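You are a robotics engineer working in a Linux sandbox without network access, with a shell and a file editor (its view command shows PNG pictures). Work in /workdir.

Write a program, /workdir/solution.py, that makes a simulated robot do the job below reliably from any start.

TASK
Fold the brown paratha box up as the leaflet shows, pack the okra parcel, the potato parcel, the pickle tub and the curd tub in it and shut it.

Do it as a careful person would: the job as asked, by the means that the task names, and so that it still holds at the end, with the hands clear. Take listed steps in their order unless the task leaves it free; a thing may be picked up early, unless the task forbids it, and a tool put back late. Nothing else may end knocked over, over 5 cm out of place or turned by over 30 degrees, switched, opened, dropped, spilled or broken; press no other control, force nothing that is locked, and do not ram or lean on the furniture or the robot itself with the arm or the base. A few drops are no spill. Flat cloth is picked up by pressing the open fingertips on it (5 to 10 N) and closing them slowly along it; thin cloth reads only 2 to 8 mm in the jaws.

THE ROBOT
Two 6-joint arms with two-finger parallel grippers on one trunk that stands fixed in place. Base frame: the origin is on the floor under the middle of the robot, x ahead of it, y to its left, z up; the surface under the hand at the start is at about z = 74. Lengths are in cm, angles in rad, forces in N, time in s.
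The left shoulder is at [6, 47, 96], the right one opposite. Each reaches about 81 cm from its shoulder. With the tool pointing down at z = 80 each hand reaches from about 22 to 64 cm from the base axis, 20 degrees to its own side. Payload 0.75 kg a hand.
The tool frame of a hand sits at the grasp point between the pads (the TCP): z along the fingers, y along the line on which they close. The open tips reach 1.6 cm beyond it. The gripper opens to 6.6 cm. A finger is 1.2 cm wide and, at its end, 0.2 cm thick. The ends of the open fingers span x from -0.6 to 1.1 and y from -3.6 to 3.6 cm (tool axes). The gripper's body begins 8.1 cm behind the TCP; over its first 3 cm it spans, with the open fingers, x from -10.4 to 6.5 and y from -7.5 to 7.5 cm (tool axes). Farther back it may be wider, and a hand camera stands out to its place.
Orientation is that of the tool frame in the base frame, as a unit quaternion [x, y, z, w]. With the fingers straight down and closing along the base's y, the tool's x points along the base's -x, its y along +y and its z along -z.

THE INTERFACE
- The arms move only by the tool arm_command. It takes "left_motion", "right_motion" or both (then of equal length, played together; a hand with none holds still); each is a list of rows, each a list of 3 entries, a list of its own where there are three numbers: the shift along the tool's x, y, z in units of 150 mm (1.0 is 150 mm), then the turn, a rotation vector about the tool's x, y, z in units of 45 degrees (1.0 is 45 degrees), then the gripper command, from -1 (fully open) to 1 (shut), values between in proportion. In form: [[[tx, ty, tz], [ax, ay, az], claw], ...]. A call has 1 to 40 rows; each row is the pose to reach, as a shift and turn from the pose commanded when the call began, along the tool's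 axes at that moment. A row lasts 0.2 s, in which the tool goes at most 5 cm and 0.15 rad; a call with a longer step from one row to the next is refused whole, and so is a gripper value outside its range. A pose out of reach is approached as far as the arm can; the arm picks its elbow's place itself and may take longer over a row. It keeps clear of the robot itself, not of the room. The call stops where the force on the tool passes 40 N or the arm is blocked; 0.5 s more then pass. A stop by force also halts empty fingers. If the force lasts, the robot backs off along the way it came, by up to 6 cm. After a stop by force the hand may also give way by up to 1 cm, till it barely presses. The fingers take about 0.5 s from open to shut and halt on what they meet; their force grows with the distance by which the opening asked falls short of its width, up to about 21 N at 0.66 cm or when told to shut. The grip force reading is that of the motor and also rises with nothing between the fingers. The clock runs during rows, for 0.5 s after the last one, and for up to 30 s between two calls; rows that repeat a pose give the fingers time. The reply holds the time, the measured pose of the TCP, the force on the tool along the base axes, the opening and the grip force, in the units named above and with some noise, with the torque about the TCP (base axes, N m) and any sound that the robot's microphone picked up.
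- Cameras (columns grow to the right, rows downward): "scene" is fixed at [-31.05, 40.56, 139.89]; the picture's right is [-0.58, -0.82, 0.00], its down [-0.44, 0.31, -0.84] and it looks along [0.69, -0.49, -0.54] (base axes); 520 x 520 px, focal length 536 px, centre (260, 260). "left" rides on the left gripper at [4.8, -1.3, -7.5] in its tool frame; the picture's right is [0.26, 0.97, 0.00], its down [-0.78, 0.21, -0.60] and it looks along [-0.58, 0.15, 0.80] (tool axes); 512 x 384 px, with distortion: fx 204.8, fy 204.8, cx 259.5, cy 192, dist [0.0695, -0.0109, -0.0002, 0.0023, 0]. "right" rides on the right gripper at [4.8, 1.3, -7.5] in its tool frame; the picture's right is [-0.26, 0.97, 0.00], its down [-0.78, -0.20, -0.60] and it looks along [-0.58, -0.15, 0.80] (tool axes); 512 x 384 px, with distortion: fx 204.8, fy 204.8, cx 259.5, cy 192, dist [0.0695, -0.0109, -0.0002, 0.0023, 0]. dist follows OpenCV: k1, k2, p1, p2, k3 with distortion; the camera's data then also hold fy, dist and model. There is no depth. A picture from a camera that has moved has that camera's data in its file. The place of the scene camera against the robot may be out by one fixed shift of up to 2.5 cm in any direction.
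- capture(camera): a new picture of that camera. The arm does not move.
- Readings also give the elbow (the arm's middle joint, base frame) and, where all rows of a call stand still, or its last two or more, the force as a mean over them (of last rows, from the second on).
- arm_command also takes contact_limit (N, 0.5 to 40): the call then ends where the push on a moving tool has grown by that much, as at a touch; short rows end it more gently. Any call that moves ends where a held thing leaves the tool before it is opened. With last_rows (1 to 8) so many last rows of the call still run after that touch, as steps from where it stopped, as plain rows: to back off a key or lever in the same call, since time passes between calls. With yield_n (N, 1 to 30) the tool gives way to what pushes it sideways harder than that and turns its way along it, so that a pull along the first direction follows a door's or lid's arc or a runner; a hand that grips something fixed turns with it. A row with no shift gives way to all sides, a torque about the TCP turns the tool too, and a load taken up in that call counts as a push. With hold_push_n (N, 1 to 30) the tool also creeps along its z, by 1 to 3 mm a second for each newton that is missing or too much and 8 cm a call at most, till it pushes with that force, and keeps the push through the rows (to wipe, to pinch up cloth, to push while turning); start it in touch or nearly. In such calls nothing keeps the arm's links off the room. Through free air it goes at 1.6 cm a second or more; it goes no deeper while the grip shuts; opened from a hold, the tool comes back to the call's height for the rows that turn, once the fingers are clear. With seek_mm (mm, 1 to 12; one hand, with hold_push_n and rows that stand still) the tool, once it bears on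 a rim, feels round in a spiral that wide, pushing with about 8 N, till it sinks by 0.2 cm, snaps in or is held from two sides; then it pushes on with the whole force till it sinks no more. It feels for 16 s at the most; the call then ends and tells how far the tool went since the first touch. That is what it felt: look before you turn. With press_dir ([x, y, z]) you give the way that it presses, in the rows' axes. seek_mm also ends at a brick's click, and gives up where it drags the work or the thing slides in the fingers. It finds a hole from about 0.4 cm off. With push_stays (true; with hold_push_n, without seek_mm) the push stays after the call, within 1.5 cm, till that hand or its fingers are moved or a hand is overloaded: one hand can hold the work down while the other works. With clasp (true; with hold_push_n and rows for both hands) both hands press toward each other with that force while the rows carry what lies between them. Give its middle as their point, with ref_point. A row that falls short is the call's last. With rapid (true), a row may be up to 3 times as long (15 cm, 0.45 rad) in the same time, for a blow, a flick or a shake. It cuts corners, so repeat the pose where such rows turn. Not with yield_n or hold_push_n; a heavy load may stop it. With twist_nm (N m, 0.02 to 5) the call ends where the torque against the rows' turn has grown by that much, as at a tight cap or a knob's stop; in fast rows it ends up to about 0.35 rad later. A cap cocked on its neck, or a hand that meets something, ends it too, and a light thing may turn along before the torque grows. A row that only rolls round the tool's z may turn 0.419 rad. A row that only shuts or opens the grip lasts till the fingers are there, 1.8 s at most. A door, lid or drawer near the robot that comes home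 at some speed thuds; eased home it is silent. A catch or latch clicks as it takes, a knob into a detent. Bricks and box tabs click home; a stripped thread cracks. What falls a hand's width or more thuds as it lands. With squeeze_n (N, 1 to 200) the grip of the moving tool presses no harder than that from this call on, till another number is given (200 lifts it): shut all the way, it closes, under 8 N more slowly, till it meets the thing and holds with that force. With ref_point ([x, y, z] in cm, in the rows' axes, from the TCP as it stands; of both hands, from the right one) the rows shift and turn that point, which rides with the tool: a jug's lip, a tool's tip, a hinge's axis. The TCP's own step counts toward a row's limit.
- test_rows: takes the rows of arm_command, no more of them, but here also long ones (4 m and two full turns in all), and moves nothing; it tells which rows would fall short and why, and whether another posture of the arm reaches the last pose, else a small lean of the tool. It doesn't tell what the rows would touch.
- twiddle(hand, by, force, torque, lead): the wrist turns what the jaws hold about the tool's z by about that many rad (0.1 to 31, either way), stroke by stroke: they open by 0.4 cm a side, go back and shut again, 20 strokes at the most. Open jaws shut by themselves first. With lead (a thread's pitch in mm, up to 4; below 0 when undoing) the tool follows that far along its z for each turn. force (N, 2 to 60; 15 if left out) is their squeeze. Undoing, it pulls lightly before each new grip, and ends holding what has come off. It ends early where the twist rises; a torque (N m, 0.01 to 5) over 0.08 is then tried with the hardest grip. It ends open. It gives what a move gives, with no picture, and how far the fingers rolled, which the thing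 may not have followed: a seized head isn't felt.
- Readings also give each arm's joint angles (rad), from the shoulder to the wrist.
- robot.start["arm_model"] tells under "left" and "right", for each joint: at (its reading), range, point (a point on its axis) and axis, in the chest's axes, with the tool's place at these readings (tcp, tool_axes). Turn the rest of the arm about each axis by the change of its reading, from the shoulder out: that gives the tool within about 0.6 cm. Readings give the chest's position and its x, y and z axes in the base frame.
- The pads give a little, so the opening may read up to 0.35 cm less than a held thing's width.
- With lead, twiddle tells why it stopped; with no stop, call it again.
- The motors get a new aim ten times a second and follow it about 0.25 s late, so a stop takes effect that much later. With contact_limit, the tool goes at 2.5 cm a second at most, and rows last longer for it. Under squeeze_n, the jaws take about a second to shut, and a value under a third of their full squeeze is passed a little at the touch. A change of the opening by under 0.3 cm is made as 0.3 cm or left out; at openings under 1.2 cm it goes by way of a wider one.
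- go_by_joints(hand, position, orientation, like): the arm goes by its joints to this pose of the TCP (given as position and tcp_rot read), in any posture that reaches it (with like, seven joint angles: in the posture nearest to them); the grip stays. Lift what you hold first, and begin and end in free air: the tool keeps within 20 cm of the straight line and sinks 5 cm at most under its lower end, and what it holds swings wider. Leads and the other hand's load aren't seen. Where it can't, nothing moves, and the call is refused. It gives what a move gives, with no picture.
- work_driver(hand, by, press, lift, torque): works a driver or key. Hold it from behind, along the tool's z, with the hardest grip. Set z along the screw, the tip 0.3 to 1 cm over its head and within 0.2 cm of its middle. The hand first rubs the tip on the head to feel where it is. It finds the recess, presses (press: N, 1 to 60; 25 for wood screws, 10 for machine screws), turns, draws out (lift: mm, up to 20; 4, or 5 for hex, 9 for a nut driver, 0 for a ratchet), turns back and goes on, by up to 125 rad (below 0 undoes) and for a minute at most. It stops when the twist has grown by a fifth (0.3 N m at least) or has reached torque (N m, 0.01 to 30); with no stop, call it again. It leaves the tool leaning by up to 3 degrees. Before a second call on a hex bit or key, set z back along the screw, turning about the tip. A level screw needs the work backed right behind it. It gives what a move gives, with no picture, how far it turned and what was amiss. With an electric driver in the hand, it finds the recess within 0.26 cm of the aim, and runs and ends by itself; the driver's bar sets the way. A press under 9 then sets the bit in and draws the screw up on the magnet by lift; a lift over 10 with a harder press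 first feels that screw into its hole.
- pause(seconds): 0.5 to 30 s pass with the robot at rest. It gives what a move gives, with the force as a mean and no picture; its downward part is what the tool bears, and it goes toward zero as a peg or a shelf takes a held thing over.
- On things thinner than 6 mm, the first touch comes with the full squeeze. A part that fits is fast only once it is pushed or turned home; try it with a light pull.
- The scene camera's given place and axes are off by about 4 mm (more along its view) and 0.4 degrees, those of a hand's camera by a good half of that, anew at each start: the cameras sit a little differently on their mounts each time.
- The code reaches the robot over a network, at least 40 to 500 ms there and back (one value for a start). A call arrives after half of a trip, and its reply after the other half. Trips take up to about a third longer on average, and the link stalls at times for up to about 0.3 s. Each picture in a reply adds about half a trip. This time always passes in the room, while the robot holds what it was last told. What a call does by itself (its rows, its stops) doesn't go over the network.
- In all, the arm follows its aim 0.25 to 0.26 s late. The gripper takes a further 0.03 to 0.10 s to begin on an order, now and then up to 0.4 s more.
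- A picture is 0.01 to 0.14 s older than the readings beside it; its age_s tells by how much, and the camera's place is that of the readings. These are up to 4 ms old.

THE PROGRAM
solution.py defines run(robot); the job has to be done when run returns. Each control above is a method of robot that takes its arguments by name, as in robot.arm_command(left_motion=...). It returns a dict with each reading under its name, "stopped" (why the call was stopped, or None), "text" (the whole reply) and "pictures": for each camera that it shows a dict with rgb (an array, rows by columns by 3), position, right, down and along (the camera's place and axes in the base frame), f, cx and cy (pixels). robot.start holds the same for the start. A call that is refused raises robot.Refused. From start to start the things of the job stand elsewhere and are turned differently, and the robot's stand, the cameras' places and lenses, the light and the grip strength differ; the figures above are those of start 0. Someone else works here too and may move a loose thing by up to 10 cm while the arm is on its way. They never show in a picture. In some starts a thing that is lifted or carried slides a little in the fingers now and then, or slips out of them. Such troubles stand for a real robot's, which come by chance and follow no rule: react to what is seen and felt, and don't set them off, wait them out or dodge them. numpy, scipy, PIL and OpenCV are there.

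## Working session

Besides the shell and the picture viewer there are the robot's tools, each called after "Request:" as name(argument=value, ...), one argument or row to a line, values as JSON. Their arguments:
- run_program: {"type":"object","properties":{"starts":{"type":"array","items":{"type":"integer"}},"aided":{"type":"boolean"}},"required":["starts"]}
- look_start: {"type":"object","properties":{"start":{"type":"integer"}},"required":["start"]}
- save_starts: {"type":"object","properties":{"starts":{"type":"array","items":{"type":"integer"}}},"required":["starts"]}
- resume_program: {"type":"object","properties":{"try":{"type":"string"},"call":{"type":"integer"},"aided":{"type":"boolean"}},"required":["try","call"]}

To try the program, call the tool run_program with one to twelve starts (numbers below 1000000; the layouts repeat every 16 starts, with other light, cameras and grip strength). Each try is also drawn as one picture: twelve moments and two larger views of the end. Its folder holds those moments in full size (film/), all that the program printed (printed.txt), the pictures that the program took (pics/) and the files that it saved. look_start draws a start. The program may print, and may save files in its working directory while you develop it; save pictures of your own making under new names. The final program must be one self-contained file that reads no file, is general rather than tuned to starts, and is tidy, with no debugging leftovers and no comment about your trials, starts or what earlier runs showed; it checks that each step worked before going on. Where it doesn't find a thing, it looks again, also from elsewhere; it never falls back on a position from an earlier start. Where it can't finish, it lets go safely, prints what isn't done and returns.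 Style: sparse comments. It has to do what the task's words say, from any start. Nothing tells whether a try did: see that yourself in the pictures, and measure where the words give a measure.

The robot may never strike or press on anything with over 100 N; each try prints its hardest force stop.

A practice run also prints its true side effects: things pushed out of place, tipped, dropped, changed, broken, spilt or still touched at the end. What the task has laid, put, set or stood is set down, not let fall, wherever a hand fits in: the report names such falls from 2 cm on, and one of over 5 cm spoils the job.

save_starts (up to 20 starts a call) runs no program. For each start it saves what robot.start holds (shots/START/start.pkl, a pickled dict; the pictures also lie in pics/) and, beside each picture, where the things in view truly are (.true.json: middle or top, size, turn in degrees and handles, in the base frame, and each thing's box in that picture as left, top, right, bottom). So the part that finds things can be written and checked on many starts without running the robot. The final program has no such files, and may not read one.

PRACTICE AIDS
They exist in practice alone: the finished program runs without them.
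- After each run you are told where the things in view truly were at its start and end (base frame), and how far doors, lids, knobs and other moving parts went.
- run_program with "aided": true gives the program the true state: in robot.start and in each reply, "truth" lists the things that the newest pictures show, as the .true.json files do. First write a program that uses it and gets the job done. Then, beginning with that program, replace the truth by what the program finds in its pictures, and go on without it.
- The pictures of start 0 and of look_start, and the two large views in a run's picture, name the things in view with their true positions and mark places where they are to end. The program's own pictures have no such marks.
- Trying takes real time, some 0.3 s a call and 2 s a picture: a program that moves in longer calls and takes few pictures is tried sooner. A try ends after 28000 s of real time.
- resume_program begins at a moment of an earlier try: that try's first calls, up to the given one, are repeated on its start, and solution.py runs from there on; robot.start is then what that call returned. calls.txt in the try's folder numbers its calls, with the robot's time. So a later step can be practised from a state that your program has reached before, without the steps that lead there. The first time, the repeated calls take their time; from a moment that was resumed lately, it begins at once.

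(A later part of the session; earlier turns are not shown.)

Request:
resume_program(
  try="093_start307",
  call=597,
)

```text
start 307: the program ran to its end; ended at 962 s after 32 calls; force stops 0; side effects: none; picture: runs/096_start307/film.png
truly, at the start (base frame, cm): brown paratha box middle [36.3, -29.7, 74.1], turned -166.0 degrees; okra parcel middle [37.1, 1.5, 75.6], turned 24.0 degrees; brown paratha box inside top [36.4, -29.8, 74.2], turned -166.0 degrees; potato parcel middle [43.2, 4.3, 75.6], turned 26.0 degrees; pickle tub middle [31.7, 12.6, 75.8], turned 25.0 degrees; curd tub middle [38.3, 15.6, 75.8], turned 25.0 degrees; brown paratha box back wall middle [39.3, -41.9, 74.1], turned to -0.0 degrees (shut 90.0, open 0.0); brown paratha box left side middle [48.2, -26.8, 74.1], turned to 0.0 degrees (shut 90.0, open 0.0); brown paratha box left back ear middle [51.1, -39.0, 74.1], turned to 0.0 degrees (shut 90.0, open 0.0); leaflet middle [65.5, -32.9, 87.3], turned -85.0 degrees; brown paratha box right side middle [24.5, -32.5, 74.1], turned to 0.0 degrees (shut 90.0, open 0.0); order tray middle [38.1, 7.3, 74.6], turned 25.0 degrees; brown paratha box front wall middle [33.4, -17.4, 74.1], turned to -0.0 degrees (shut 90.0, open 0.0); brown paratha box right back ear middle [27.4, -44.7, 74.1], turned to 0.0 degrees (shut 90.0, open 0.0); brown paratha box left front ear middle [45.2, -14.5, 74.1], turned to -0.0 degrees (shut 90.0, open 0.0); brown paratha box wall top middle [32.7, -14.7, 74.1], turned to -0.0 degrees (shut 90.0, open 0.0)
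truly, at the end (base frame, cm): brown paratha box middle [33.2, -19.4, 74.1], turned 159.0 degrees; okra parcel middle [37.2, 2.5, 75.6], turned 24.0 degrees; brown paratha box inside top [33.2, -19.5, 74.2], turned 159.0 degrees; potato parcel middle [43.4, 5.3, 75.6], turned 26.0 degrees; pickle tub middle [31.9, 13.6, 75.8], turned 25.0 degrees; curd tub middle [38.4, 16.6, 75.8], turned 25.0 degrees; brown paratha box left lid wing middle [32.4, -46.1, 76.2], turned to 99.3 degrees (shut 90.0, open 0.0); brown paratha box left back ear middle [35.9, -31.9, 76.7], turned to 70.1 degrees (shut 90.0, open 0.0); brown paratha box lid middle [24.3, -42.5, 74.1], turned to 0.3 degrees (shut 90.0, open 0.0); brown paratha box back wall middle [28.7, -31.1, 74.1], turned to -0.4 degrees (shut 90.0, open 0.0); brown paratha box lid flap middle [20.0, -53.5, 74.2], turned to 1.4 degrees (shut 90.0, open 0.0); brown paratha box right back ear middle [22.8, -26.8, 76.7], turned to 68.2 degrees (shut 90.0, open 0.0); brown paratha box left side middle [42.2, -22.9, 76.7], turned to 89.3 degrees (shut 90.0, open 0.0); leaflet middle [65.5, -32.9, 87.3], turned -85.0 degrees; brown paratha box right side middle [24.3, -15.9, 76.7], turned to 89.1 degrees (shut 90.0, open 0.0); okra tiffin tier middle [37.3, 62.5, 76.4], turned -90.0 degrees
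truly, parts that move: brown paratha box back wall turns from 90 (shut) to 0 (open) degrees: -0 at the start, -1 to -0 on the way, -0.4 at the end; brown paratha box left side turns from 90 (shut) to 0 (open) degrees: 0 at the start, 0 to 89.3 on the way, 89.3 at the end; brown paratha box left back ear turns from 90 (shut) to 0 (open) degrees: 0 at the start, 0 to 70.1 on the way, 70.1 at the end; brown paratha box right side turns from 90 (shut) to 0 (open) degrees: 0 at the start, 0 to 89.1 on the way, 89.1 at the end; brown paratha box front wall turns from 90 (shut) to 0 (open) degrees: -0 at the start, -0 to -0 on the way, -0 at the end; brown paratha box right back ear turns from 90 (shut) to 0 (open) degrees: 0 at the start, 0 to 68.2 on the way, 68.2 at the end; brown paratha box left front ear turns from 90 (shut) to 0 (open) degrees: -0 at the start, -0 to -0 on the way, -0 at the end; brown paratha box wall top turns from 90 (shut) to 0 (open) degrees: -0 at the start, -0 to 86.4 on the way, 86.4 at the end
```

```bash
cd /workdir; d=$(ls -d runs/*_start307 | tail -1); echo $d; tail -n +23 $d/log.txt | cut -c1-330; cat $d/printed.txt
```

```text
runs/096_start307
start read [ 28.54 -44.89  75.56] off_trunk 0.32 gap 0.67
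    a (0, 0, 0) model 0.3 ['every row is in reach']
    a (0, 0, 1) model 0.3 ['every row is in reach']
    a (0, 0, 4) model 0.3 ['every row is in reach']
    a (-1, 0, 4) model -0.7 ["right hand would fall short: row 1 (row 1: the arm would meet the robot's body; short by 4.1 cm and 0.0 rad; no clear posture reaches the last pose from here; it does with the tool turned by [-0.192, "]
    a (-2, 0, 4) model -1.7 ["right hand would fall short: row 1 (row 1: the arm would meet the robot's body; short by 4.5 cm and 0.0 rad; no clear posture reaches the last pose from here; it does with the tool turned by [-0.017, "]
    a (-3, 0, 4) model -2.7 ["right hand would fall short: row 1 (row 1: the arm would meet the robot's body; short by 5.0 cm and 0.0 rad; no clear posture reaches the last pose from here; it does with the tool turned by [-0.367, "]
    a (1, 0, 1) model 1.3 ['every row is in reach']
    a (2, 0, 1) model 2.3 ['every row is in reach']
    a (0, 0, 10) model 0.3 ['every row is in reach']
    a (-2, 0, 10) model -1.7 ["right hand would fall short: row 1 (row 1: the arm would meet the robot's body; short by 10.2 cm and 0.0 rad; another posture of the arm reaches the last pose)"]
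    a (-3, 0, 10) model -2.7 ["right hand would fall short: row 1 (row 1: the arm would meet the robot's body; short by 10.5 cm and 0.0 rad; another posture of the arm reaches the last pose)"]
    a (-4, 0, 10) model -3.7 ["right hand would fall short: row 1 (row 1: the arm would meet the robot's body; short by 10.8 cm and 0.0 rad; no clear posture reaches the last pose from here; it does with the tool turned by [-0.192,"]
1 t950.5 r 3 at [ 29.92 -44.66  78.78] err [-0.7  -0.08 -0.67] [-0.1  2.3  0.6] F [ 1.2  2.1 -4. ] gap 6.47 0.0 
   q [ 0.69  0.29  2.65 -1.28  0.76  0.88] ['stops so far: 1, the hardest at 40 N'] None
lifted read [ 29.32 -44.82  78.78] off_trunk 1.17 gap 6.47
pinned read [ 29.61 -45.11  79.29] off_trunk 1.44 gap 6.47
    b (0, 0, 0) model 1.4 ['every row is in reach']
    b (0, 0, 1) model 1.4 ['every row is in reach']
    b (0, 0, 4) model 1.4 ['every row is in reach']
    b (-1, 0, 4) model 0.4 ['every row is in reach']
    b (-2, 0, 4) model -0.6 ['every row is in reach']
    b (-3, 0, 4) model -1.6 ['every row is in reach']
    b (1, 0, 1) model 2.4 ['every row is in reach']
    b (2, 0, 1) model 3.4 ['every row is in reach']
    b (0, 0, 10) model 1.4 ['every row is in reach']
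    b (-2, 0, 10) model -0.6 ['every row is in reach']
    b (-3, 0, 10) model -1.6 ['every row is in reach']
    b (-4, 0, 10) model -2.6 ['every row is in reach']
3 t954.0 r 4 at [ 28.47 -44.9   79.33] err [4.25 0.05 0.02] [ 0.2 -0.2 -0. ] F [ 1.5  1.  -2.8] gap 6.47 0.1 right hand out of reach, approached as far as the arm can: row 2 (row 2: the arm would meet the robot's body;  
   q [ 0.75  0.26  2.7  -1.27  0.79  0.95] ["right hand out of reach, approached as far as the arm can: row 2 (row 2: the arm would meet the robot's body; short by 1.2 cm and 0.0 rad)", 'stops so far: 1, the hardest at 40 N'] None
driven in read [ 27.86 -45.1   79.33] off_trunk -0.32 gap 6.47
4 t954.8 r 14 at [ 28.41 -44.9   80.01] err [-6.19  1.1  -9.99] [-45.6  -6.2  57.8] F [ 3.   1.3 -3.5] gap 6.47 0.1 right hand out of reach, approached as far as the arm can: row 1 (row 1: the arm would meet the robot's body;  
   q [ 0.75  0.22  2.71 -1.24  0.79  0.9 ] ["right hand out of reach, approached as far as the arm can: row 1 (row 1: the arm would meet the robot's body; short by 2.3 cm and 0.0 rad)", 'stops so far: 1, the hardest at 40 N'] None
fly False
after fly read [ 27.8  -45.08  79.99] off_trunk -0.37 gap 6.47
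BALK 4 []
5 t956.5 r 5 at [ 28.31 -45.01  81.06] err [-0.09 -0.11  0.25] [-0.1 -0.2 -0. ] F [ 2.8  1.1 -4.1] gap 6.47 0.1 
   q [ 0.75  0.17  2.71 -1.19  0.81  0.84] ['stops so far: 1, the hardest at 40 N'] None
6 t957.8 r 3 at [ 26.63 -42.68  85.25] err [-0.06  0.04  0.25] [-0.2 -0.4  0.1] F [ 0.  -0.2 -3.8] gap 6.47 0.2 
   q [ 0.9  -0.03  2.68 -0.92  0.97  0.62] ['stops so far: 1, the hardest at 40 N'] None
after withdraw read [ 26.01 -42.77  85.1 ] off_trunk -2.22 gap 6.47
7 t960.8 r 12 at [ 34.47 -46.14  90.5 ] err [-0.13 -0.14  0.5 ] [-0.  -0.6  0.1] F [ 0.8  0.5 -2.3] gap 6.47 0.1 
   q [ 0.02 -0.11  2.24  0.04  0.99  0.04] ['stops so far: 1, the hardest at 40 N'] None
fly True
after fly read [ 34.62 -45.48  90.71] off_trunk 10.01 gap 6.47
BALK 8 []
after withdraw read [ 34.62 -45.48  90.71] off_trunk 10.01 gap 6.47
END
```

```bash
cd /workdir/src; ls -la; cat mk.sh; cat rig.py
```

```text
total 492
drwxr-xr-x  3 agent agent  4096 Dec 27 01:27 .
drwxr-xr-x 19 agent agent  4096 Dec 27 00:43 ..
-rw-r--r--  1 agent agent   814 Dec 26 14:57 b0.py
-rw-r--r--  1 agent agent  1706 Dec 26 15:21 b1.py
-rw-r--r--  1 agent agent  1220 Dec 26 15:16 b2.py
-rw-r--r--  1 agent agent  1706 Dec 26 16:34 b3.py
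-rw-r--r--  1 agent agent 34356 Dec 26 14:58 bench.pkl
-rw-r--r--  1 agent agent   565 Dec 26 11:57 c1.py
-rwxr-xr-x  1 agent agent   880 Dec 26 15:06 cks.py
-rw-r--r--  1 agent agent  8582 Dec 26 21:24 dbg.py
-rw-r--r--  1 agent agent   284 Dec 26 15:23 ed.py
-rw-r--r--  1 agent agent   949 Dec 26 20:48 ends.py
-rw-r--r--  1 agent agent  5034 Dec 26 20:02 eyes.py
-rw-r--r--  1 agent agent   486 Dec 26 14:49 f1.py
-rw-r--r--  1 agent agent   751 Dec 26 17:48 f10.py
-rw-r--r--  1 agent agent  2057 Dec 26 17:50 f11.py
-rw-r--r--  1 agent agent   466 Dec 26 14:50 f2.py
-rw-r--r--  1 agent agent  1587 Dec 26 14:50 f3.py
-rw-r--r--  1 agent agent  1579 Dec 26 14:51 f4.py
-rw-r--r--  1 agent agent  1634 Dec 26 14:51 f5.py
-rw-r--r--  1 agent agent  1629 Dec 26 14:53 f6.py
-rw-r--r--  1 agent agent  1249 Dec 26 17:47 f7.py
-rw-r--r--  1 agent agent  1363 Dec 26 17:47 f8.py
-rw-r--r--  1 agent agent  1070 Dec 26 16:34 f9.py
-rwxr-xr-x  1 agent agent  1280 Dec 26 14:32 folds.py
-rwxr-xr-x  1 agent agent   279 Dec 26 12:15 go.sh
-rw-r--r--  1 agent agent   521 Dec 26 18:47 h1.py
-rw-r--r--  1 agent agent   824 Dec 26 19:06 h2.py
-rw-r--r--  1 agent agent  1172 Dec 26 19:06 h3.py
-rw-r--r--  1 agent agent   595 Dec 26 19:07 h4.py
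-rw-r--r--  1 agent agent  5366 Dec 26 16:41 items.py
-rw-r--r--  1 agent agent  2179 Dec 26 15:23 job.py
-rw-r--r--  1 agent agent  1168 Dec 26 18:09 k1.py
-rw-r--r--  1 agent agent   718 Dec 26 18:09 k2.py
-rw-r--r--  1 agent agent  1457 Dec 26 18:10 k3.py
-rw-r--r--  1 agent agent  1595 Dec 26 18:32 k4.py
-rw-r--r--  1 agent agent   164 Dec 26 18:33 k5.py
-rw-r--r--  1 agent agent  6861 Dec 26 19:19 kin.py
-rwxr-xr-x  1 agent agent  1394 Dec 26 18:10 lg.py
-rwxr-xr-x  1 agent agent  1233 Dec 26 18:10 lg2.py
-rw-r--r--  1 agent agent  2238 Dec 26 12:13 lib.py
-rw-r--r--  1 agent agent   528 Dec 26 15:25 main.py
-rwxr-xr-x  1 agent agent    93 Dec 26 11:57 mk.sh
-rw-r--r--  1 agent agent   943 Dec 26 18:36 o1.py
-rw-r--r--  1 agent agent  1670 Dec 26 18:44 o2.py
-rw-r--r--  1 agent agent  1307 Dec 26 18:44 o3.py
-rw-r--r--  1 agent agent  1031 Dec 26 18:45 o4.py
-rw-r--r--  1 agent agent  1385 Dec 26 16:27 p1.py
-rw-r--r--  1 agent agent  1284 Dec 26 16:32 p2.py
-rw-r--r--  1 agent agent 19363 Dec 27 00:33 pack.py
-rwxr-xr-x  1 agent agent   972 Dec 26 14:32 ph.py
-rw-r--r--  1 agent agent   980 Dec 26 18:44 plot.py
drwxr-xr-x  2 agent agent  4096 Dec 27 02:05 probes
-rw-r--r--  1 agent agent  1263 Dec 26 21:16 q1.py
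-rw-r--r--  1 agent agent  2598 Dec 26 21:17 q2.py
-rw-r--r--  1 agent agent   450 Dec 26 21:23 q3.py
-rw-r--r--  1 agent agent   716 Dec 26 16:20 r1.py
-rw-r--r--  1 agent agent  9683 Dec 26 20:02 rig.py
-rw-r--r--  1 agent agent  2340 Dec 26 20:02 room.py
-rw-r--r--  1 agent agent   825 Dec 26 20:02 rooms.py
-rw-r--r--  1 agent agent 19801 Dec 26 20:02 see.py
-rw-r--r--  1 agent agent 15696 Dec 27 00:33 shop.py
-rw-r--r--  1 agent agent   787 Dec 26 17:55 smoke_probe.py
-rw-r--r--  1 agent agent   594 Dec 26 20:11 sw.py
-rw-r--r--  1 agent agent   884 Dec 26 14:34 t1.py
-rw-r--r--  1 agent agent  2153 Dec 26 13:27 t10.py
-rw-r--r--  1 agent agent  4243 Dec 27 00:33 t11.py
-rw-r--r--  1 agent agent   482 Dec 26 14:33 t12.py
-rw-r--r--  1 agent agent   504 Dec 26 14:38 t13.py
-rw-r--r--  1 agent agent   621 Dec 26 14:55 t14.py
-rw-r--r--  1 agent agent   540 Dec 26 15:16 t15.py
-rw-r--r--  1 agent agent  1215 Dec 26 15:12 t16.py
-rw-r--r--  1 agent agent  1218 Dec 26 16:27 t17.py
-rw-r--r--  1 agent agent   675 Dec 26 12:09 t2.py
-rw-r--r--  1 agent agent  1298 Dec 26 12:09 t3.py
-rw-r--r--  1 agent agent  1254 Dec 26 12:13 t4.py
-rw-r--r--  1 agent agent   636 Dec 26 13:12 t5.py
-rw-r--r--  1 agent agent  1187 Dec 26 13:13 t6.py
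-rw-r--r--  1 agent agent  1525 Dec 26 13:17 t7.py
-rw-r--r--  1 agent agent  1232 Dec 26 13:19 t8.py
-rw-r--r--  1 agent agent   458 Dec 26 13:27 t9.py
-rw-r--r--  1 agent agent   636 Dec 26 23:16 tail_pics.py
-rw-r--r--  1 agent agent  2607 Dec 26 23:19 tidy.py
-rw-r--r--  1 agent agent   968 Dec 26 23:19 u1.py
-rw-r--r--  1 agent agent   846 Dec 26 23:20 u2.py
-rw-r--r--  1 agent agent   814 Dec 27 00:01 u3.py
-rw-r--r--  1 agent agent   759 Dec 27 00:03 u4.py
-rw-r--r--  1 agent agent   752 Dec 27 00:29 u5.py
-rw-r--r--  1 agent agent  2097 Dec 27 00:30 u6.py
-rw-r--r--  1 agent agent   986 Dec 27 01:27 u7.py
-rw-r--r--  1 agent agent 22950 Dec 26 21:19 works.py
#!/bin/bash
cd /workdir/src; cat "$@" > ../solution.py; python3 -m py_compile ../solution.py


class Trouble(Exception):
    """A step of the job did not work."""


class Rig:
    """Moves the hands along paths given as true poses in the base frame."""

    LEVER = np.array([45.0, 45.0, 35.0, 15.0, 25.0, 8.0])

    def __init__(self, robot):
        self.robot = robot
        self.reading, self.clicks, self.adrift = robot.start, 0, set(HANDS)
        self.arms = {hand: Arm(hand, robot.start) for hand in HANDS}
        self.opening = {hand: self.gap(hand) for hand in HANDS}
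        self.aim, self.target, self.lead, self.load, self.sag = {}, {}, {}, {}, {}
        for hand in HANDS:
            self.give_up(hand)
            p, R = self.aim[hand]
            if np.linalg.norm(rotvec(R.T @ DOWN)) < 0.05:
                self.aim[hand] = p + 0.7 * UP, DOWN

    def give_up(self, hand):
        """The robot has dropped its aim and holds the hand where it is."""
        self.aim[hand], self.target[hand] = self.read_pose(hand), self.joints(hand)
        self.lead[hand] = -self.arms[hand].droop(self.target[hand])[0]
        self.load[hand], self.sag[hand] = np.zeros((2, 6))

    def joints(self, hand):
        return np.array(self.reading[hand + "_joint angles"])[Arm.USED]

    def read_pose(self, hand):
        return np.array(self.reading[hand + "_position"]), self.arms[hand].forward(self.joints(hand))[1]

    def pose(self, hand):
        return self.arms[hand].corrected(self.joints(hand), *self.read_pose(hand))

    def goal(self, hand):
        return self.arms[hand].true_pose(self.target[hand])

    def gap(self, hand):
        return self.reading[hand + "_finger_gap"]

    def squeeze(self, hand):
        return self.reading[hand + "_finger_force"]

    def force(self, hand):
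        return np.array(self.reading[hand + "_ft_force"])

    def look(self, camera):
        picture = dict(self.robot.capture(camera=camera)["pictures"][camera])
        picture["camera"] = camera
        if camera in HANDS:
            picture["joints"], picture["gap"] = self.joints(camera), self.gap(camera)
        return picture

    def last(self, hand, rows):
        return rows[-1] if rows else (self.target[hand], self.opening[hand], self.load[hand])

    def rows(self, hand, ways, step=3.5, turn=0.09, push=None, at=(0.4, 0, 1.55), after=()):
        """Joint angles, openings and loads, row by row, through (position, orientation[, opening]) waypoints."""
        arm, (q, gap, load), out = self.arms[hand], self.last(hand, after), list(after)
        p, R = arm.true_pose(q)
        for number, way in enumerate(ways):
            p1, R1 = np.asarray(way[0], float), way[1]
            gap1 = way[2] if len(way) > 2 else gap
            w = rotvec(R.T @ R1)
            n = max(1, math.ceil(max(np.linalg.norm(p1 - p) / step, np.linalg.norm(w) / turn) - 1e-6))
            for k in range(1, n + 1):
                q = arm.joints_for(p + (p1 - p) * k / n, R @ rot(w * k / n), q)[0]
                wanted = np.zeros(6) if push is None else arm.give(q, push, np.asarray(at, float))
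                load = load + (wanted - load) / (1 if number else n - k + 1)
                out.append((q, gap + (gap1 - gap) * k / n, load))
            p, R, gap = p1, R1, gap1
        return out

    def play(self, hand, rows, carrying=False, **options):
        """Sends rows, led a little to make up for the joints' friction; tells if they all ran."""
        arm, stuck = self.arms[hand], None
        while rows:
            (p0, R0), motion, passed = self.aim[hand], [], []
            p, R = p0, R0
            for number, (q, gap, load) in enumerate(rows):
                weight, friction = arm.droop(q)
                lead = np.clip(self.lead[hand] + 6 * (q - self.target[hand]), -friction, friction)
                p1, R1 = arm.forward(q + weight + load + lead + self.sag[hand])
                w = rotvec(R.T @ R1)
                n = 1 + int(max(np.linalg.norm(p1 - p) / 4.9, np.linalg.norm(w) / 0.145))
                if len(motion) + n > 40:
                    break
                claw = 1.0 if gap <= 0 else float(np.clip((3.3 - gap) / 3.39, -1, 1))
                for s in np.arange(1, n + 1) / n:
                    motion.append([(R0.T @ (p + s * (p1 - p) - p0) / 15).tolist(),
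                                   (rotvec(R0.T @ R @ rot(s * w)) * 4 / math.pi).tolist(), claw])
                    passed.append(number + 1)
                p, R = self.aim[hand] = p1, R1
                self.target[hand], self.opening[hand], self.load[hand], self.lead[hand] = q, gap, load, lead
            self.reading = self.robot.arm_command(**{hand + "_motion": motion}, **options)
            self.clicks += "".join(re.findall(r"heard:.*", self.reading["text"])).count("click")
            stop = re.search(r"stopped in row (\d+)(.*held thing left)?", self.reading["text"])
            if stop or hand + " hand out of reach" in self.reading["text"]:
                self.adrift = set(HANDS)
            if stop and self.load[partner(hand)].any():
                self.aim[partner(hand)] = self.read_pose(partner(hand))
            if stop:
                rows = rows[passed[min(int(stop[1]), len(passed)) - 1] - 1:]
                self.opening[hand] = rows[0][1]
            if stop and stop[2] and not carrying:
                self.aim[hand] = self.read_pose(hand)
                rows, stuck = rows[len(rows) == stuck:], len(rows)
            elif self.reading["stopped"] or hand + " hand out of reach" in self.reading["text"]:
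                self.give_up(hand)
                return False
            else:
                rows = rows[passed[-1]:]
        return True

    def move(self, hand, *ways, step=3.5, turn=0.09, push=None, at=(0.4, 0, 1.55), **options):
        return self.play(hand, self.rows(hand, ways, step, turn, push, at), **options)

    def grip(self, hand, gap, **options):
        return self.play(hand, [(self.target[hand], gap, self.load[hand])] * 3, **options)

    def go(self, hand, *ways, within=0.15, **options):
        """A move through free air that works off what friction and sag leave between the hand and its target."""
        if not self.move(hand, *ways, **options):
            return False
        sag, offs = self.sag[hand], []
        for attempt in range(5):
            p, R = self.pose(hand)
            offs.append(np.linalg.norm(p - ways[-1][0]) + 8 * np.linalg.norm(rotvec(R.T @ ways[-1][1])))
            if attempt == 4 and offs[-1] > min(0.9, max(0.4, 0.8 * offs[0])):
                self.sag[hand] = sag
            if attempt == 4 or offs[-1] < 2 * within:
                break
            lack = self.target[hand] - self.joints(hand)
            lack = np.clip(lack, -0.03, 0.03) * (np.abs(lack) > 0.4 * within / self.LEVER)
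            full = 0.85 * np.sign(lack) * self.arms[hand].droop(self.target[hand])[1]
            led = self.lead[hand] * full >= 0.8 * full ** 2
            self.lead[hand] = np.where(led, self.lead[hand], full)
            self.sag[hand] = np.clip(self.sag[hand] + led * lack, -0.035, 0.035)
            if not self.play(hand, [(self.target[hand], self.opening[hand], self.load[hand])]):
                return False
        return True

    def joint_rows(self, hand, p, R, gap, after=()):
        """A way through free air by the joints, which keeps the wrist from winding up; never lower than its ends."""
        arm, q0, rows = self.arms[hand], self.last(hand, after)[0], list(after)
        q1 = arm.joints_for(np.asarray(p, float), R)[0]
        poses = [arm.forward(q0 + s * (q1 - q0)) for s in np.linspace(0, 1, 21)]
        n = math.ceil(20 * max(max(np.linalg.norm(b[0] - a[0]) / 4.2, np.linalg.norm(rotvec(a[1].T @ b[1])) / 0.12)
                               for a, b in zip(poses, poses[1:])) + 1e-6)
        low = min(poses[0][0][2], poses[-1][0][2])
        near = min(arm.off_trunk(*poses[0]), arm.off_trunk(*poses[-1]), 1)
        for k in range(1, n + 1):
            q = q0 + k / n * (q1 - q0)
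            p, R = arm.forward(q)
            aside = np.maximum(vec(near - arm.off_trunk(p, R), 0, low - p[2]), 0)
            rows.append((arm.inverse(p + aside, R, q)[0], gap, np.zeros(6)))
        return rows

    def fly(self, hand, p, R, gap=FULL_GAP, over=0.0, **options):
        """Rises to the height `over`, travels and comes down again."""
        p0, R0 = self.goal(hand)
        self.sag[hand] = 0.6 * self.sag[hand]
        rows = self.rows(hand, [(vec(*p0[:2], over), R0)] if p0[2] < over - 0.5 else [])
        rows = self.joint_rows(hand, vec(*p[:2], max(over, p[2])), R, gap, rows)
        arrived = self.play(hand, self.rows(hand, [(p, R)] if p[2] < over else [], after=rows), **options)
        if arrived and not options.get("carrying"):
            self.pin(hand)
        return arrived

    def pin(self, hand):
        """Rows count from the robot's own aim, which a stop shifts; this sets it outright."""
        if hand not in self.adrift or self.load[partner(hand)].any():
            return
        self.sag[hand] = np.zeros(6)
        q = self.target[hand] + self.arms[hand].droop(self.target[hand])[0] + self.lead[hand]
        p, R = self.arms[hand].forward(q)
        try:
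            self.reading = self.robot.go_by_joints(hand=hand, position=p.tolist(), orientation=Rotation.from_matrix(R).as_quat().tolist(),
                                                   like=np.insert(q, 2, 0).tolist())
        except self.robot.Refused:
            return
        self.aim[hand] = p, R
        self.adrift.remove(hand)

    def park(self, hand, over=0.0):
        place = vec(30, 38 if hand == "left" else -52, 102)
        return np.linalg.norm(self.goal(hand)[0] - place) < 2 or self.fly(hand, place, DOWN, over=over)
```

```bash
cd /workdir/src; cat shop.py
```

```text
class Balked(Exception):
    """A hand was stopped on its way, or does not reach."""


class Crease:
    """Hand poses at a crease of the box; `out` points along the flat flap. One fingertip is inside, one outside."""

    def __init__(self, card, point, out, side, skew=0):
        self.point, self.out, self.side, self.skew = card.at(*point), card.towards(*out), side, skew

    def offset(self, finger, gap):
        return vec(0.4 - np.clip(self.skew / 20, -0.5, 0.5), -finger * self.side * gap / 2, 1.55)

    def pose(self, finger, along, height, lean, gap, ask=None):
        """The inner (-1) or outer (1) fingertip, or their middle (0), at this place."""
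        upright = axes(-UP, -self.side * self.out) @ rot_y(math.radians(self.skew))
        R = rot(np.cross(self.out, UP) * math.radians(lean)) @ upright
        return self.point + along * self.out + height * UP - R @ self.offset(finger, gap), R, gap if ask is None else ask

    def between(self, outer, inner, less=0.0):
        span = np.subtract(outer, inner)
        gap = np.linalg.norm(span)
        return self.pose(1, *outer, math.degrees(math.atan2(span[1], span[0])), gap, max(0.01, gap - less))


class Work:
    """A step on the box, with the hand poses and box shapes that it needs. The first pose is the one to look from."""

    hand, side, tries = "right", 1, 6
    options, shapes, unsure = [(0,)], [{}], {}

    def __init__(self, shop):
        self.shop, self.rig, self.card = shop, shop.rig, shop.card
        self.handicap = dict.fromkeys(self.options, 0.0)
        self.trim, self.failures = np.zeros(3), []

    def cost(self, option):
        return self.handicap[option] + abs(option[0]) / 25

    def blame(self, option, place):
        self.handicap[option] += 0.4
        self.failures.append(place)

    def liking(self, places):
        """Places at which the step has failed are liked less."""
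        return -0.5 * sum(np.exp(-(((places - place) * (1, 1, 15)) ** 2).sum(1) / 12) for place in self.failures)

    def gained(self):
        return False

    def look(self, option):
        self.shop.hover(self, option)

    def check(self, option):
        self.shop.look_from(*self.shop.aside(self, option))
        self.look(option)
        return self.done()

    def go(self, *ways, hand=None, **options):
        if not self.rig.go(hand or self.hand, *ways, **options):
            raise Balked

    def move(self, *ways, hand=None, **options):
        if not self.rig.move(hand or self.hand, *ways, **options):
            raise Balked

    def tip(self, k, finger, hand=None):
        p, R = self.rig.pose(hand or self.hand)
        d = p + R @ k.offset(finger, self.rig.gap(hand or self.hand)) - k.point
        return d @ k.out, d[2]

    def bear(self, k, ways, want, gain=0.0, step=1.0, turn=0.06, **options):
        """Follows waypoints while the inner fingertip presses; the push is trimmed towards the wanted force."""
        rig = self.rig
        done = rig.move(self.hand, *ways, step=step, turn=turn, push=want + self.trim, at=k.offset(-1, rig.gap(self.hand)), **options)
        if done:
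            self.trim = self.trim + gain * np.clip(want + rig.force(self.hand), -8, 8)
        return done


class Drag(Work):
    """Slides the box by a raised side."""

    options = list(itertools.product((0, 15, -15), (0, 5, -5), (1, -1)))
    GRIP, PLACES = 1.5, np.mgrid[24:53:1.0, -44:-3:1.5, -0.7:0.71:0.07].reshape(3, -1).T

    def cost(self, option):
        skew, along, side = option
        if self.card["left side" if side > 0 else "right side"] < 55 or self.shop.covered:
            return np.inf
        return super().cost(option) + abs(along) / 10 + (side < 0) / 2

    def places(self):
        return self.PLACES

    @staticmethod
    def crease(card, skew, along, side):
        return Crease(card, (9.6 * side, along), (side, 0), side, skew)

    def poses(self, card, *option):
        k = self.crease(card, *option)
        return [("right", *k.pose(0, 0, height, 0, 0)[:2]) for height in (14, self.GRIP)]

    def along(self, places, option):
        return [self.poses(self.card.posed(place), *option)[1] for place in places]

    def do(self, place, *option):
        ways = [pose[1:] for pose in self.along(np.linspace(self.card.place, place, 5), option)]
        self.slide(self.crease(self.card, *option), ways)
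        self.card.state[[0, 1, 5]] = place
        self.move((ways[-1][0] + 7 * UP, ways[-1][1]))

    def slide(self, k, ways):
        name = "left side" if k.side > 0 else "right side"
        middle = 2.6 * math.cos(math.radians(self.card[name]))
        self.shop.touched({name: (50, 100)})
        self.go(k.pose(0, middle, 7.5, 0, 5), k.pose(0, middle, self.GRIP, 0, 5), squeeze_n=200)
        self.move(k.pose(0, 0, self.GRIP, 0, 0.3, 0), step=0.4)
        self.rig.grip(self.hand, 0)
        self.go(*ways[1:], step=2.0, turn=0.06)
        self.rig.grip(self.hand, 5)


class Shove(Drag):
    """Slides the box without turning it, with the fingertips pressed on its floor."""

    options, GRIP = list(itertools.product((0, 15, -15), (-7, -2), (0, 5, -5))), 0.17

    def cost(self, option):
        return np.inf if self.shop.laden else Work.cost(self, option) + (option[1] + 7) / 5 + abs(option[2]) / 8 + 0.8

    def places(self):
        return np.unique(self.PLACES * (1, 1, 0), axis=0) + (0, 0, self.card.heading)

    @staticmethod
    def crease(card, skew, along, across):
        return Crease(card, (across, along), (1, 0), 1, skew)

    def slide(self, k, ways):
        self.shop.touched()
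        self.go(k.pose(0, 0, 7.5, 0, 0.4), k.pose(0, 0, 1, 0, 0.4), within=0.3)
        self.move(*ways[:1] * 3, *ways[1:], step=1.0, push=-8 * UP)
        p, R = ways[-1]
        self.move((p + (p - self.rig.pose(self.hand)[0]) * (1, 1, 0), R), step=1.0, push=-8 * UP)
        self.move((self.rig.pose(self.hand)[0] + UP, R))


class Shop:
    """Brings the box to where a step can be done, looks at it, and has the step done until it shows."""

    SEEN = 0.55

    def __init__(self, rig, eyes, room):
        self.rig, self.eyes, self.card, self.room = rig, eyes, eyes.card, room
        self.unsure, self.views, self.seen_from, self.slides, self.trying, self.laden = {}, [], None, (), None, False

    @property
    def covered(self):
        return self.laden and self.card["back wall"] + self.card["lid"] > 78

    @property
    def over(self):
        """A height at which the hands pass over the box."""
        return max(self.card.rim()[:, 2].max() + 5.5, TABLE + 11)

    def reach(self, poses, places):
        """By about how many cm the hands can pass through these poses, shifted and turned by each of the places."""
        turn, shift = rot_z(places[:, 2]), places * (1, 1, 0)
        slack, spins = np.full(len(places), 2.0), {hand: np.zeros(len(places)) for hand in HANDS}
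        for hand, p, R in poses:
            live, arm = slack > -2, self.rig.arms[hand]
            p, R = turn[live] @ p + shift[live], turn[live] @ R
            spin = arm.joints_for(p, R)[0][:, 5]
            wound, spins[hand][live] = np.abs(spin - spins[hand][live]) > math.pi, spin
            slack[live] = np.minimum(slack[live], np.where(wound, -5, self.room.hand_slack(arm, p, R)))
        return slack

    def slack(self, work, option, places):
        return self.reach(work.poses(self.card.posed(np.zeros(3)), *option), places)

    def room_for(self, shapes, places):
        rims = np.vstack([self.card.posed(np.zeros(3), shape).rim()[::2] for shape in shapes])
        return self.room.box_slack(rims @ rot_z(places[:, 2]).swapaxes(1, 2) + (places * (1, 1, 0))[:, None])

    def rate(self, work, places):
        """The best option for each place, with its slack and its merit."""
        slack = np.array([self.slack(work, option, places) for option in work.options])
        merit = np.minimum(slack, 0.7 + 0.4 * (slack - 0.7)) + 3 * np.minimum(slack - 0.2, 0)
        merit -= np.array([work.cost(option) for option in work.options])[:, None]
        best, each = merit.argmax(0), np.arange(len(places))
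        return best, slack[best, each], merit[best, each]

    @staticmethod
    def comfort(room):
        return 3 * np.minimum(room - 0.5, 0) + 0.4 * np.minimum(room, 4)

    def plan(self, work):
        """How and where to slide the box for a step; None if it is best left where it is."""
        here = self.card.place[None]
        (_, (slack,), (merit,)), room = self.rate(work, here), self.room_for(work.shapes, here)[0]
        merit += work.liking(here)
        if slack > 0 and room > 0.8 and merit > -1.2:
            return None
        for drag in map(copy.copy, self.slides):
            start = np.array([self.slack(drag, option, here)[0] - 2 * drag.handicap[option] - 10 * np.isinf(drag.cost(option))
                              for option in drag.options])
            if start.max() > -1:
                break
        else:
            return None
        drag.options = [option for option, slack in zip(drag.options, start) if slack >= min(start.max(), 0.3)]
        places = drag.places()
        rooms = self.room_for([{}] + work.shapes, places)
        places, rooms = places[rooms > -1], rooms[rooms > -1]
        _, _, merits = self.rate(work, places)
        holds, _, holding = self.rate(drag, places)
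        merits += work.liking(places) + self.comfort(rooms) + np.minimum(holding, 0)
        merits -= np.linalg.norm((places - here) * (1, 1, 20), axis=1) / 40
        least = min(self.room_for([{}], here)[0], 0) - 0.3
        for k in np.argsort(-merits)[:1500]:
            if merits[k] < merit + self.comfort(room) + 0.4:
                break
            way, hold = np.linspace(here[0], places[k], 9), drag.options[holds[k]]
            if self.room_for([{}], way[1:]).min() > least:
                if self.reach(drag.along(way, hold), np.zeros((1, 3))) > min(start.max(), 0) - 0.3:
                    return drag, places[k], hold
        return None

    def vantage(self, hand, target, wish):
        """The pose nearest to a wished place from which a hand's camera faces the target."""
        ps = wish + np.mgrid[-12:13:3, -12:13:3, 0:1].reshape(3, -1).T
        options = [(p, self.eyes.facing(p, target, roll), roll) for p in ps for roll in range(-90, 91, 30)]
        p, R, roll = (np.array(column) for column in zip(*options))
        slack = np.minimum(self.room.hand_slack(self.rig.arms[hand], p, R), 10 * (-0.55 - R[:, 2, 2]))
        best = (20 * np.minimum(slack - 1, 0) - np.linalg.norm(p - wish, axis=1) - np.abs(roll) / 20).argmax()
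        return p[best], R[best]

    def fly(self, hand, p, R, gap=FULL_GAP):
        if not self.rig.fly(hand, p, R, gap, self.over):
            raise Balked

    def touched(self, hinges=()):
        self.unsure.update(hinges)
        self.views = []

    def track(self, hand):
        """Updates the box from a new picture and the last ones since it was touched; tells how well it fits."""
        card, was = self.card, self.card.state.copy()
        unsure = {name: span for name, span in self.unsure.items() if name not in card.locked}
        self.views = self.views[-2:] + [self.eyes.view(hand)]
        share = card.track(self.views, unsure)
        if share < 0.7 and len(self.views) > 1:
            card.state, self.views = was.copy(), self.views[-1:]
            share = card.track(self.views, unsure)
        if share < self.SEEN:
            card.state, self.views = was, []
        self.seen_from = self.rig.goal(hand)
        return share

    def watch(self, hand):
        """Updates the box from a hand's camera; looks from elsewhere if it is not plainly where it was thought to be."""
        card, was = self.card, self.card.state.copy()
        if self.track(hand) < 0.7 or np.abs((card.state - was)[[0, 1, 5]] * (1, 1, 8)).max() > 3:
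            sign = 1 if hand == "left" else -1
            for aside in ((-6, 10 * sign), (4, 14 * sign), (-8, 0), None):
                if aside is None:
                    raise Trouble("the box was lost from sight")
                wish = vec(*(card.centre[:2] + aside), max(self.over + 4, TABLE + 24))
                self.fly(hand, *self.vantage(hand, card.at(0, -3), wish))
                if self.track(hand) >= self.SEEN:
                    break
        if len(self.views) > 1:
            self.unsure = {}

    @staticmethod
    def near(one, other):
        return np.linalg.norm(one[0] - other[0]) < 4 and np.linalg.norm(rotvec(one[1].T @ other[1])) < 0.35

    def look_from(self, hand, p, R):
        """Looks at the box from about this pose, unless the hand has just done so; tells if it had."""
        self.rig.park(partner(hand), self.over)
        self.rig.pin(partner(hand))
        if not self.near((p, R), self.rig.goal(hand)):
            self.fly(hand, p, R)
        self.rig.pin(hand)
        if self.views and self.near(self.seen_from, self.rig.goal(hand)):
            return True
        self.watch(hand)
        return False

    def aside(self, work, option):
        """The pose from which a step is watched, swung to one side, where the angles of the flaps show better."""
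        hand, p, R = work.poses(self.card, *option)[0]
        for angle in (36, -36, 26, -26, 16):
            turn = rot(R[:, 0] * math.radians(angle * work.side))
            pose = vec(*p[:2], TABLE) + turn[:, 2] / turn[2, 2] * (max(p[2], self.over + 1) - TABLE), turn @ R
            if self.room.hand_slack(self.rig.arms[hand], *pose) > 0.2:
                return (hand, *pose)
        return hand, p, R

    def hover(self, work, option):
        """Has the hand wait over its work, and look at the box from there."""
        for _ in range(3):
            if self.look_from(*work.poses(self.card, *option)[0]):
                return
        self.fly(*work.poses(self.card, *option)[0])

    def approach(self, work):
        for attempt in range(4):
            plan = self.plan(work) if attempt < 3 else None
            if plan:
                drag, place, hold = plan
                self.trying = drag, hold
                drag.look(hold)
                drag.do(place, *hold)
            option = work.options[self.rate(work, self.card.place[None])[0][0]]
            self.trying = work, option
            before = self.slack(work, option, self.card.place[None])[0]
            if before > -1.5:
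                work.look(option)
                if self.slack(work, option, self.card.place[None])[0] > min(before, 0.3) - 0.6:
                    return option
        raise Balked

    def withdraw(self, wider=FULL_GAP):
        """Lets go and lifts both hands off the box."""
        self.touched()
        for hand in HANDS:
            p, R = self.rig.pose(hand)
            if p[2] < self.over - 1:
                p = p + 0.8 * UP
                self.rig.move(hand, (p, R), (p, R), *[(p, R, min(self.rig.gap(hand) + wider, FULL_GAP))] * 3)
                back = p - 4 * R[:, 2]
                self.rig.move(hand, (back, R), (vec(*back[:2], max(self.over, back[2])), R), step=2)

    def carry_out(self, work):
        self.slides = Drag(self), Shove(self)
        for _ in range(work.tries):
            try:
                option = self.approach(work)
                self.touched(work.unsure)
                work.do(*option)
                self.touched()
                if work.check(option):
                    return
                if not work.gained():
                    work.blame(option, self.card.place)
            except Balked:
                step, option = self.trying
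                step.blame(option, self.card.place)
                self.withdraw()
        raise Trouble("could not " + work.title)
```

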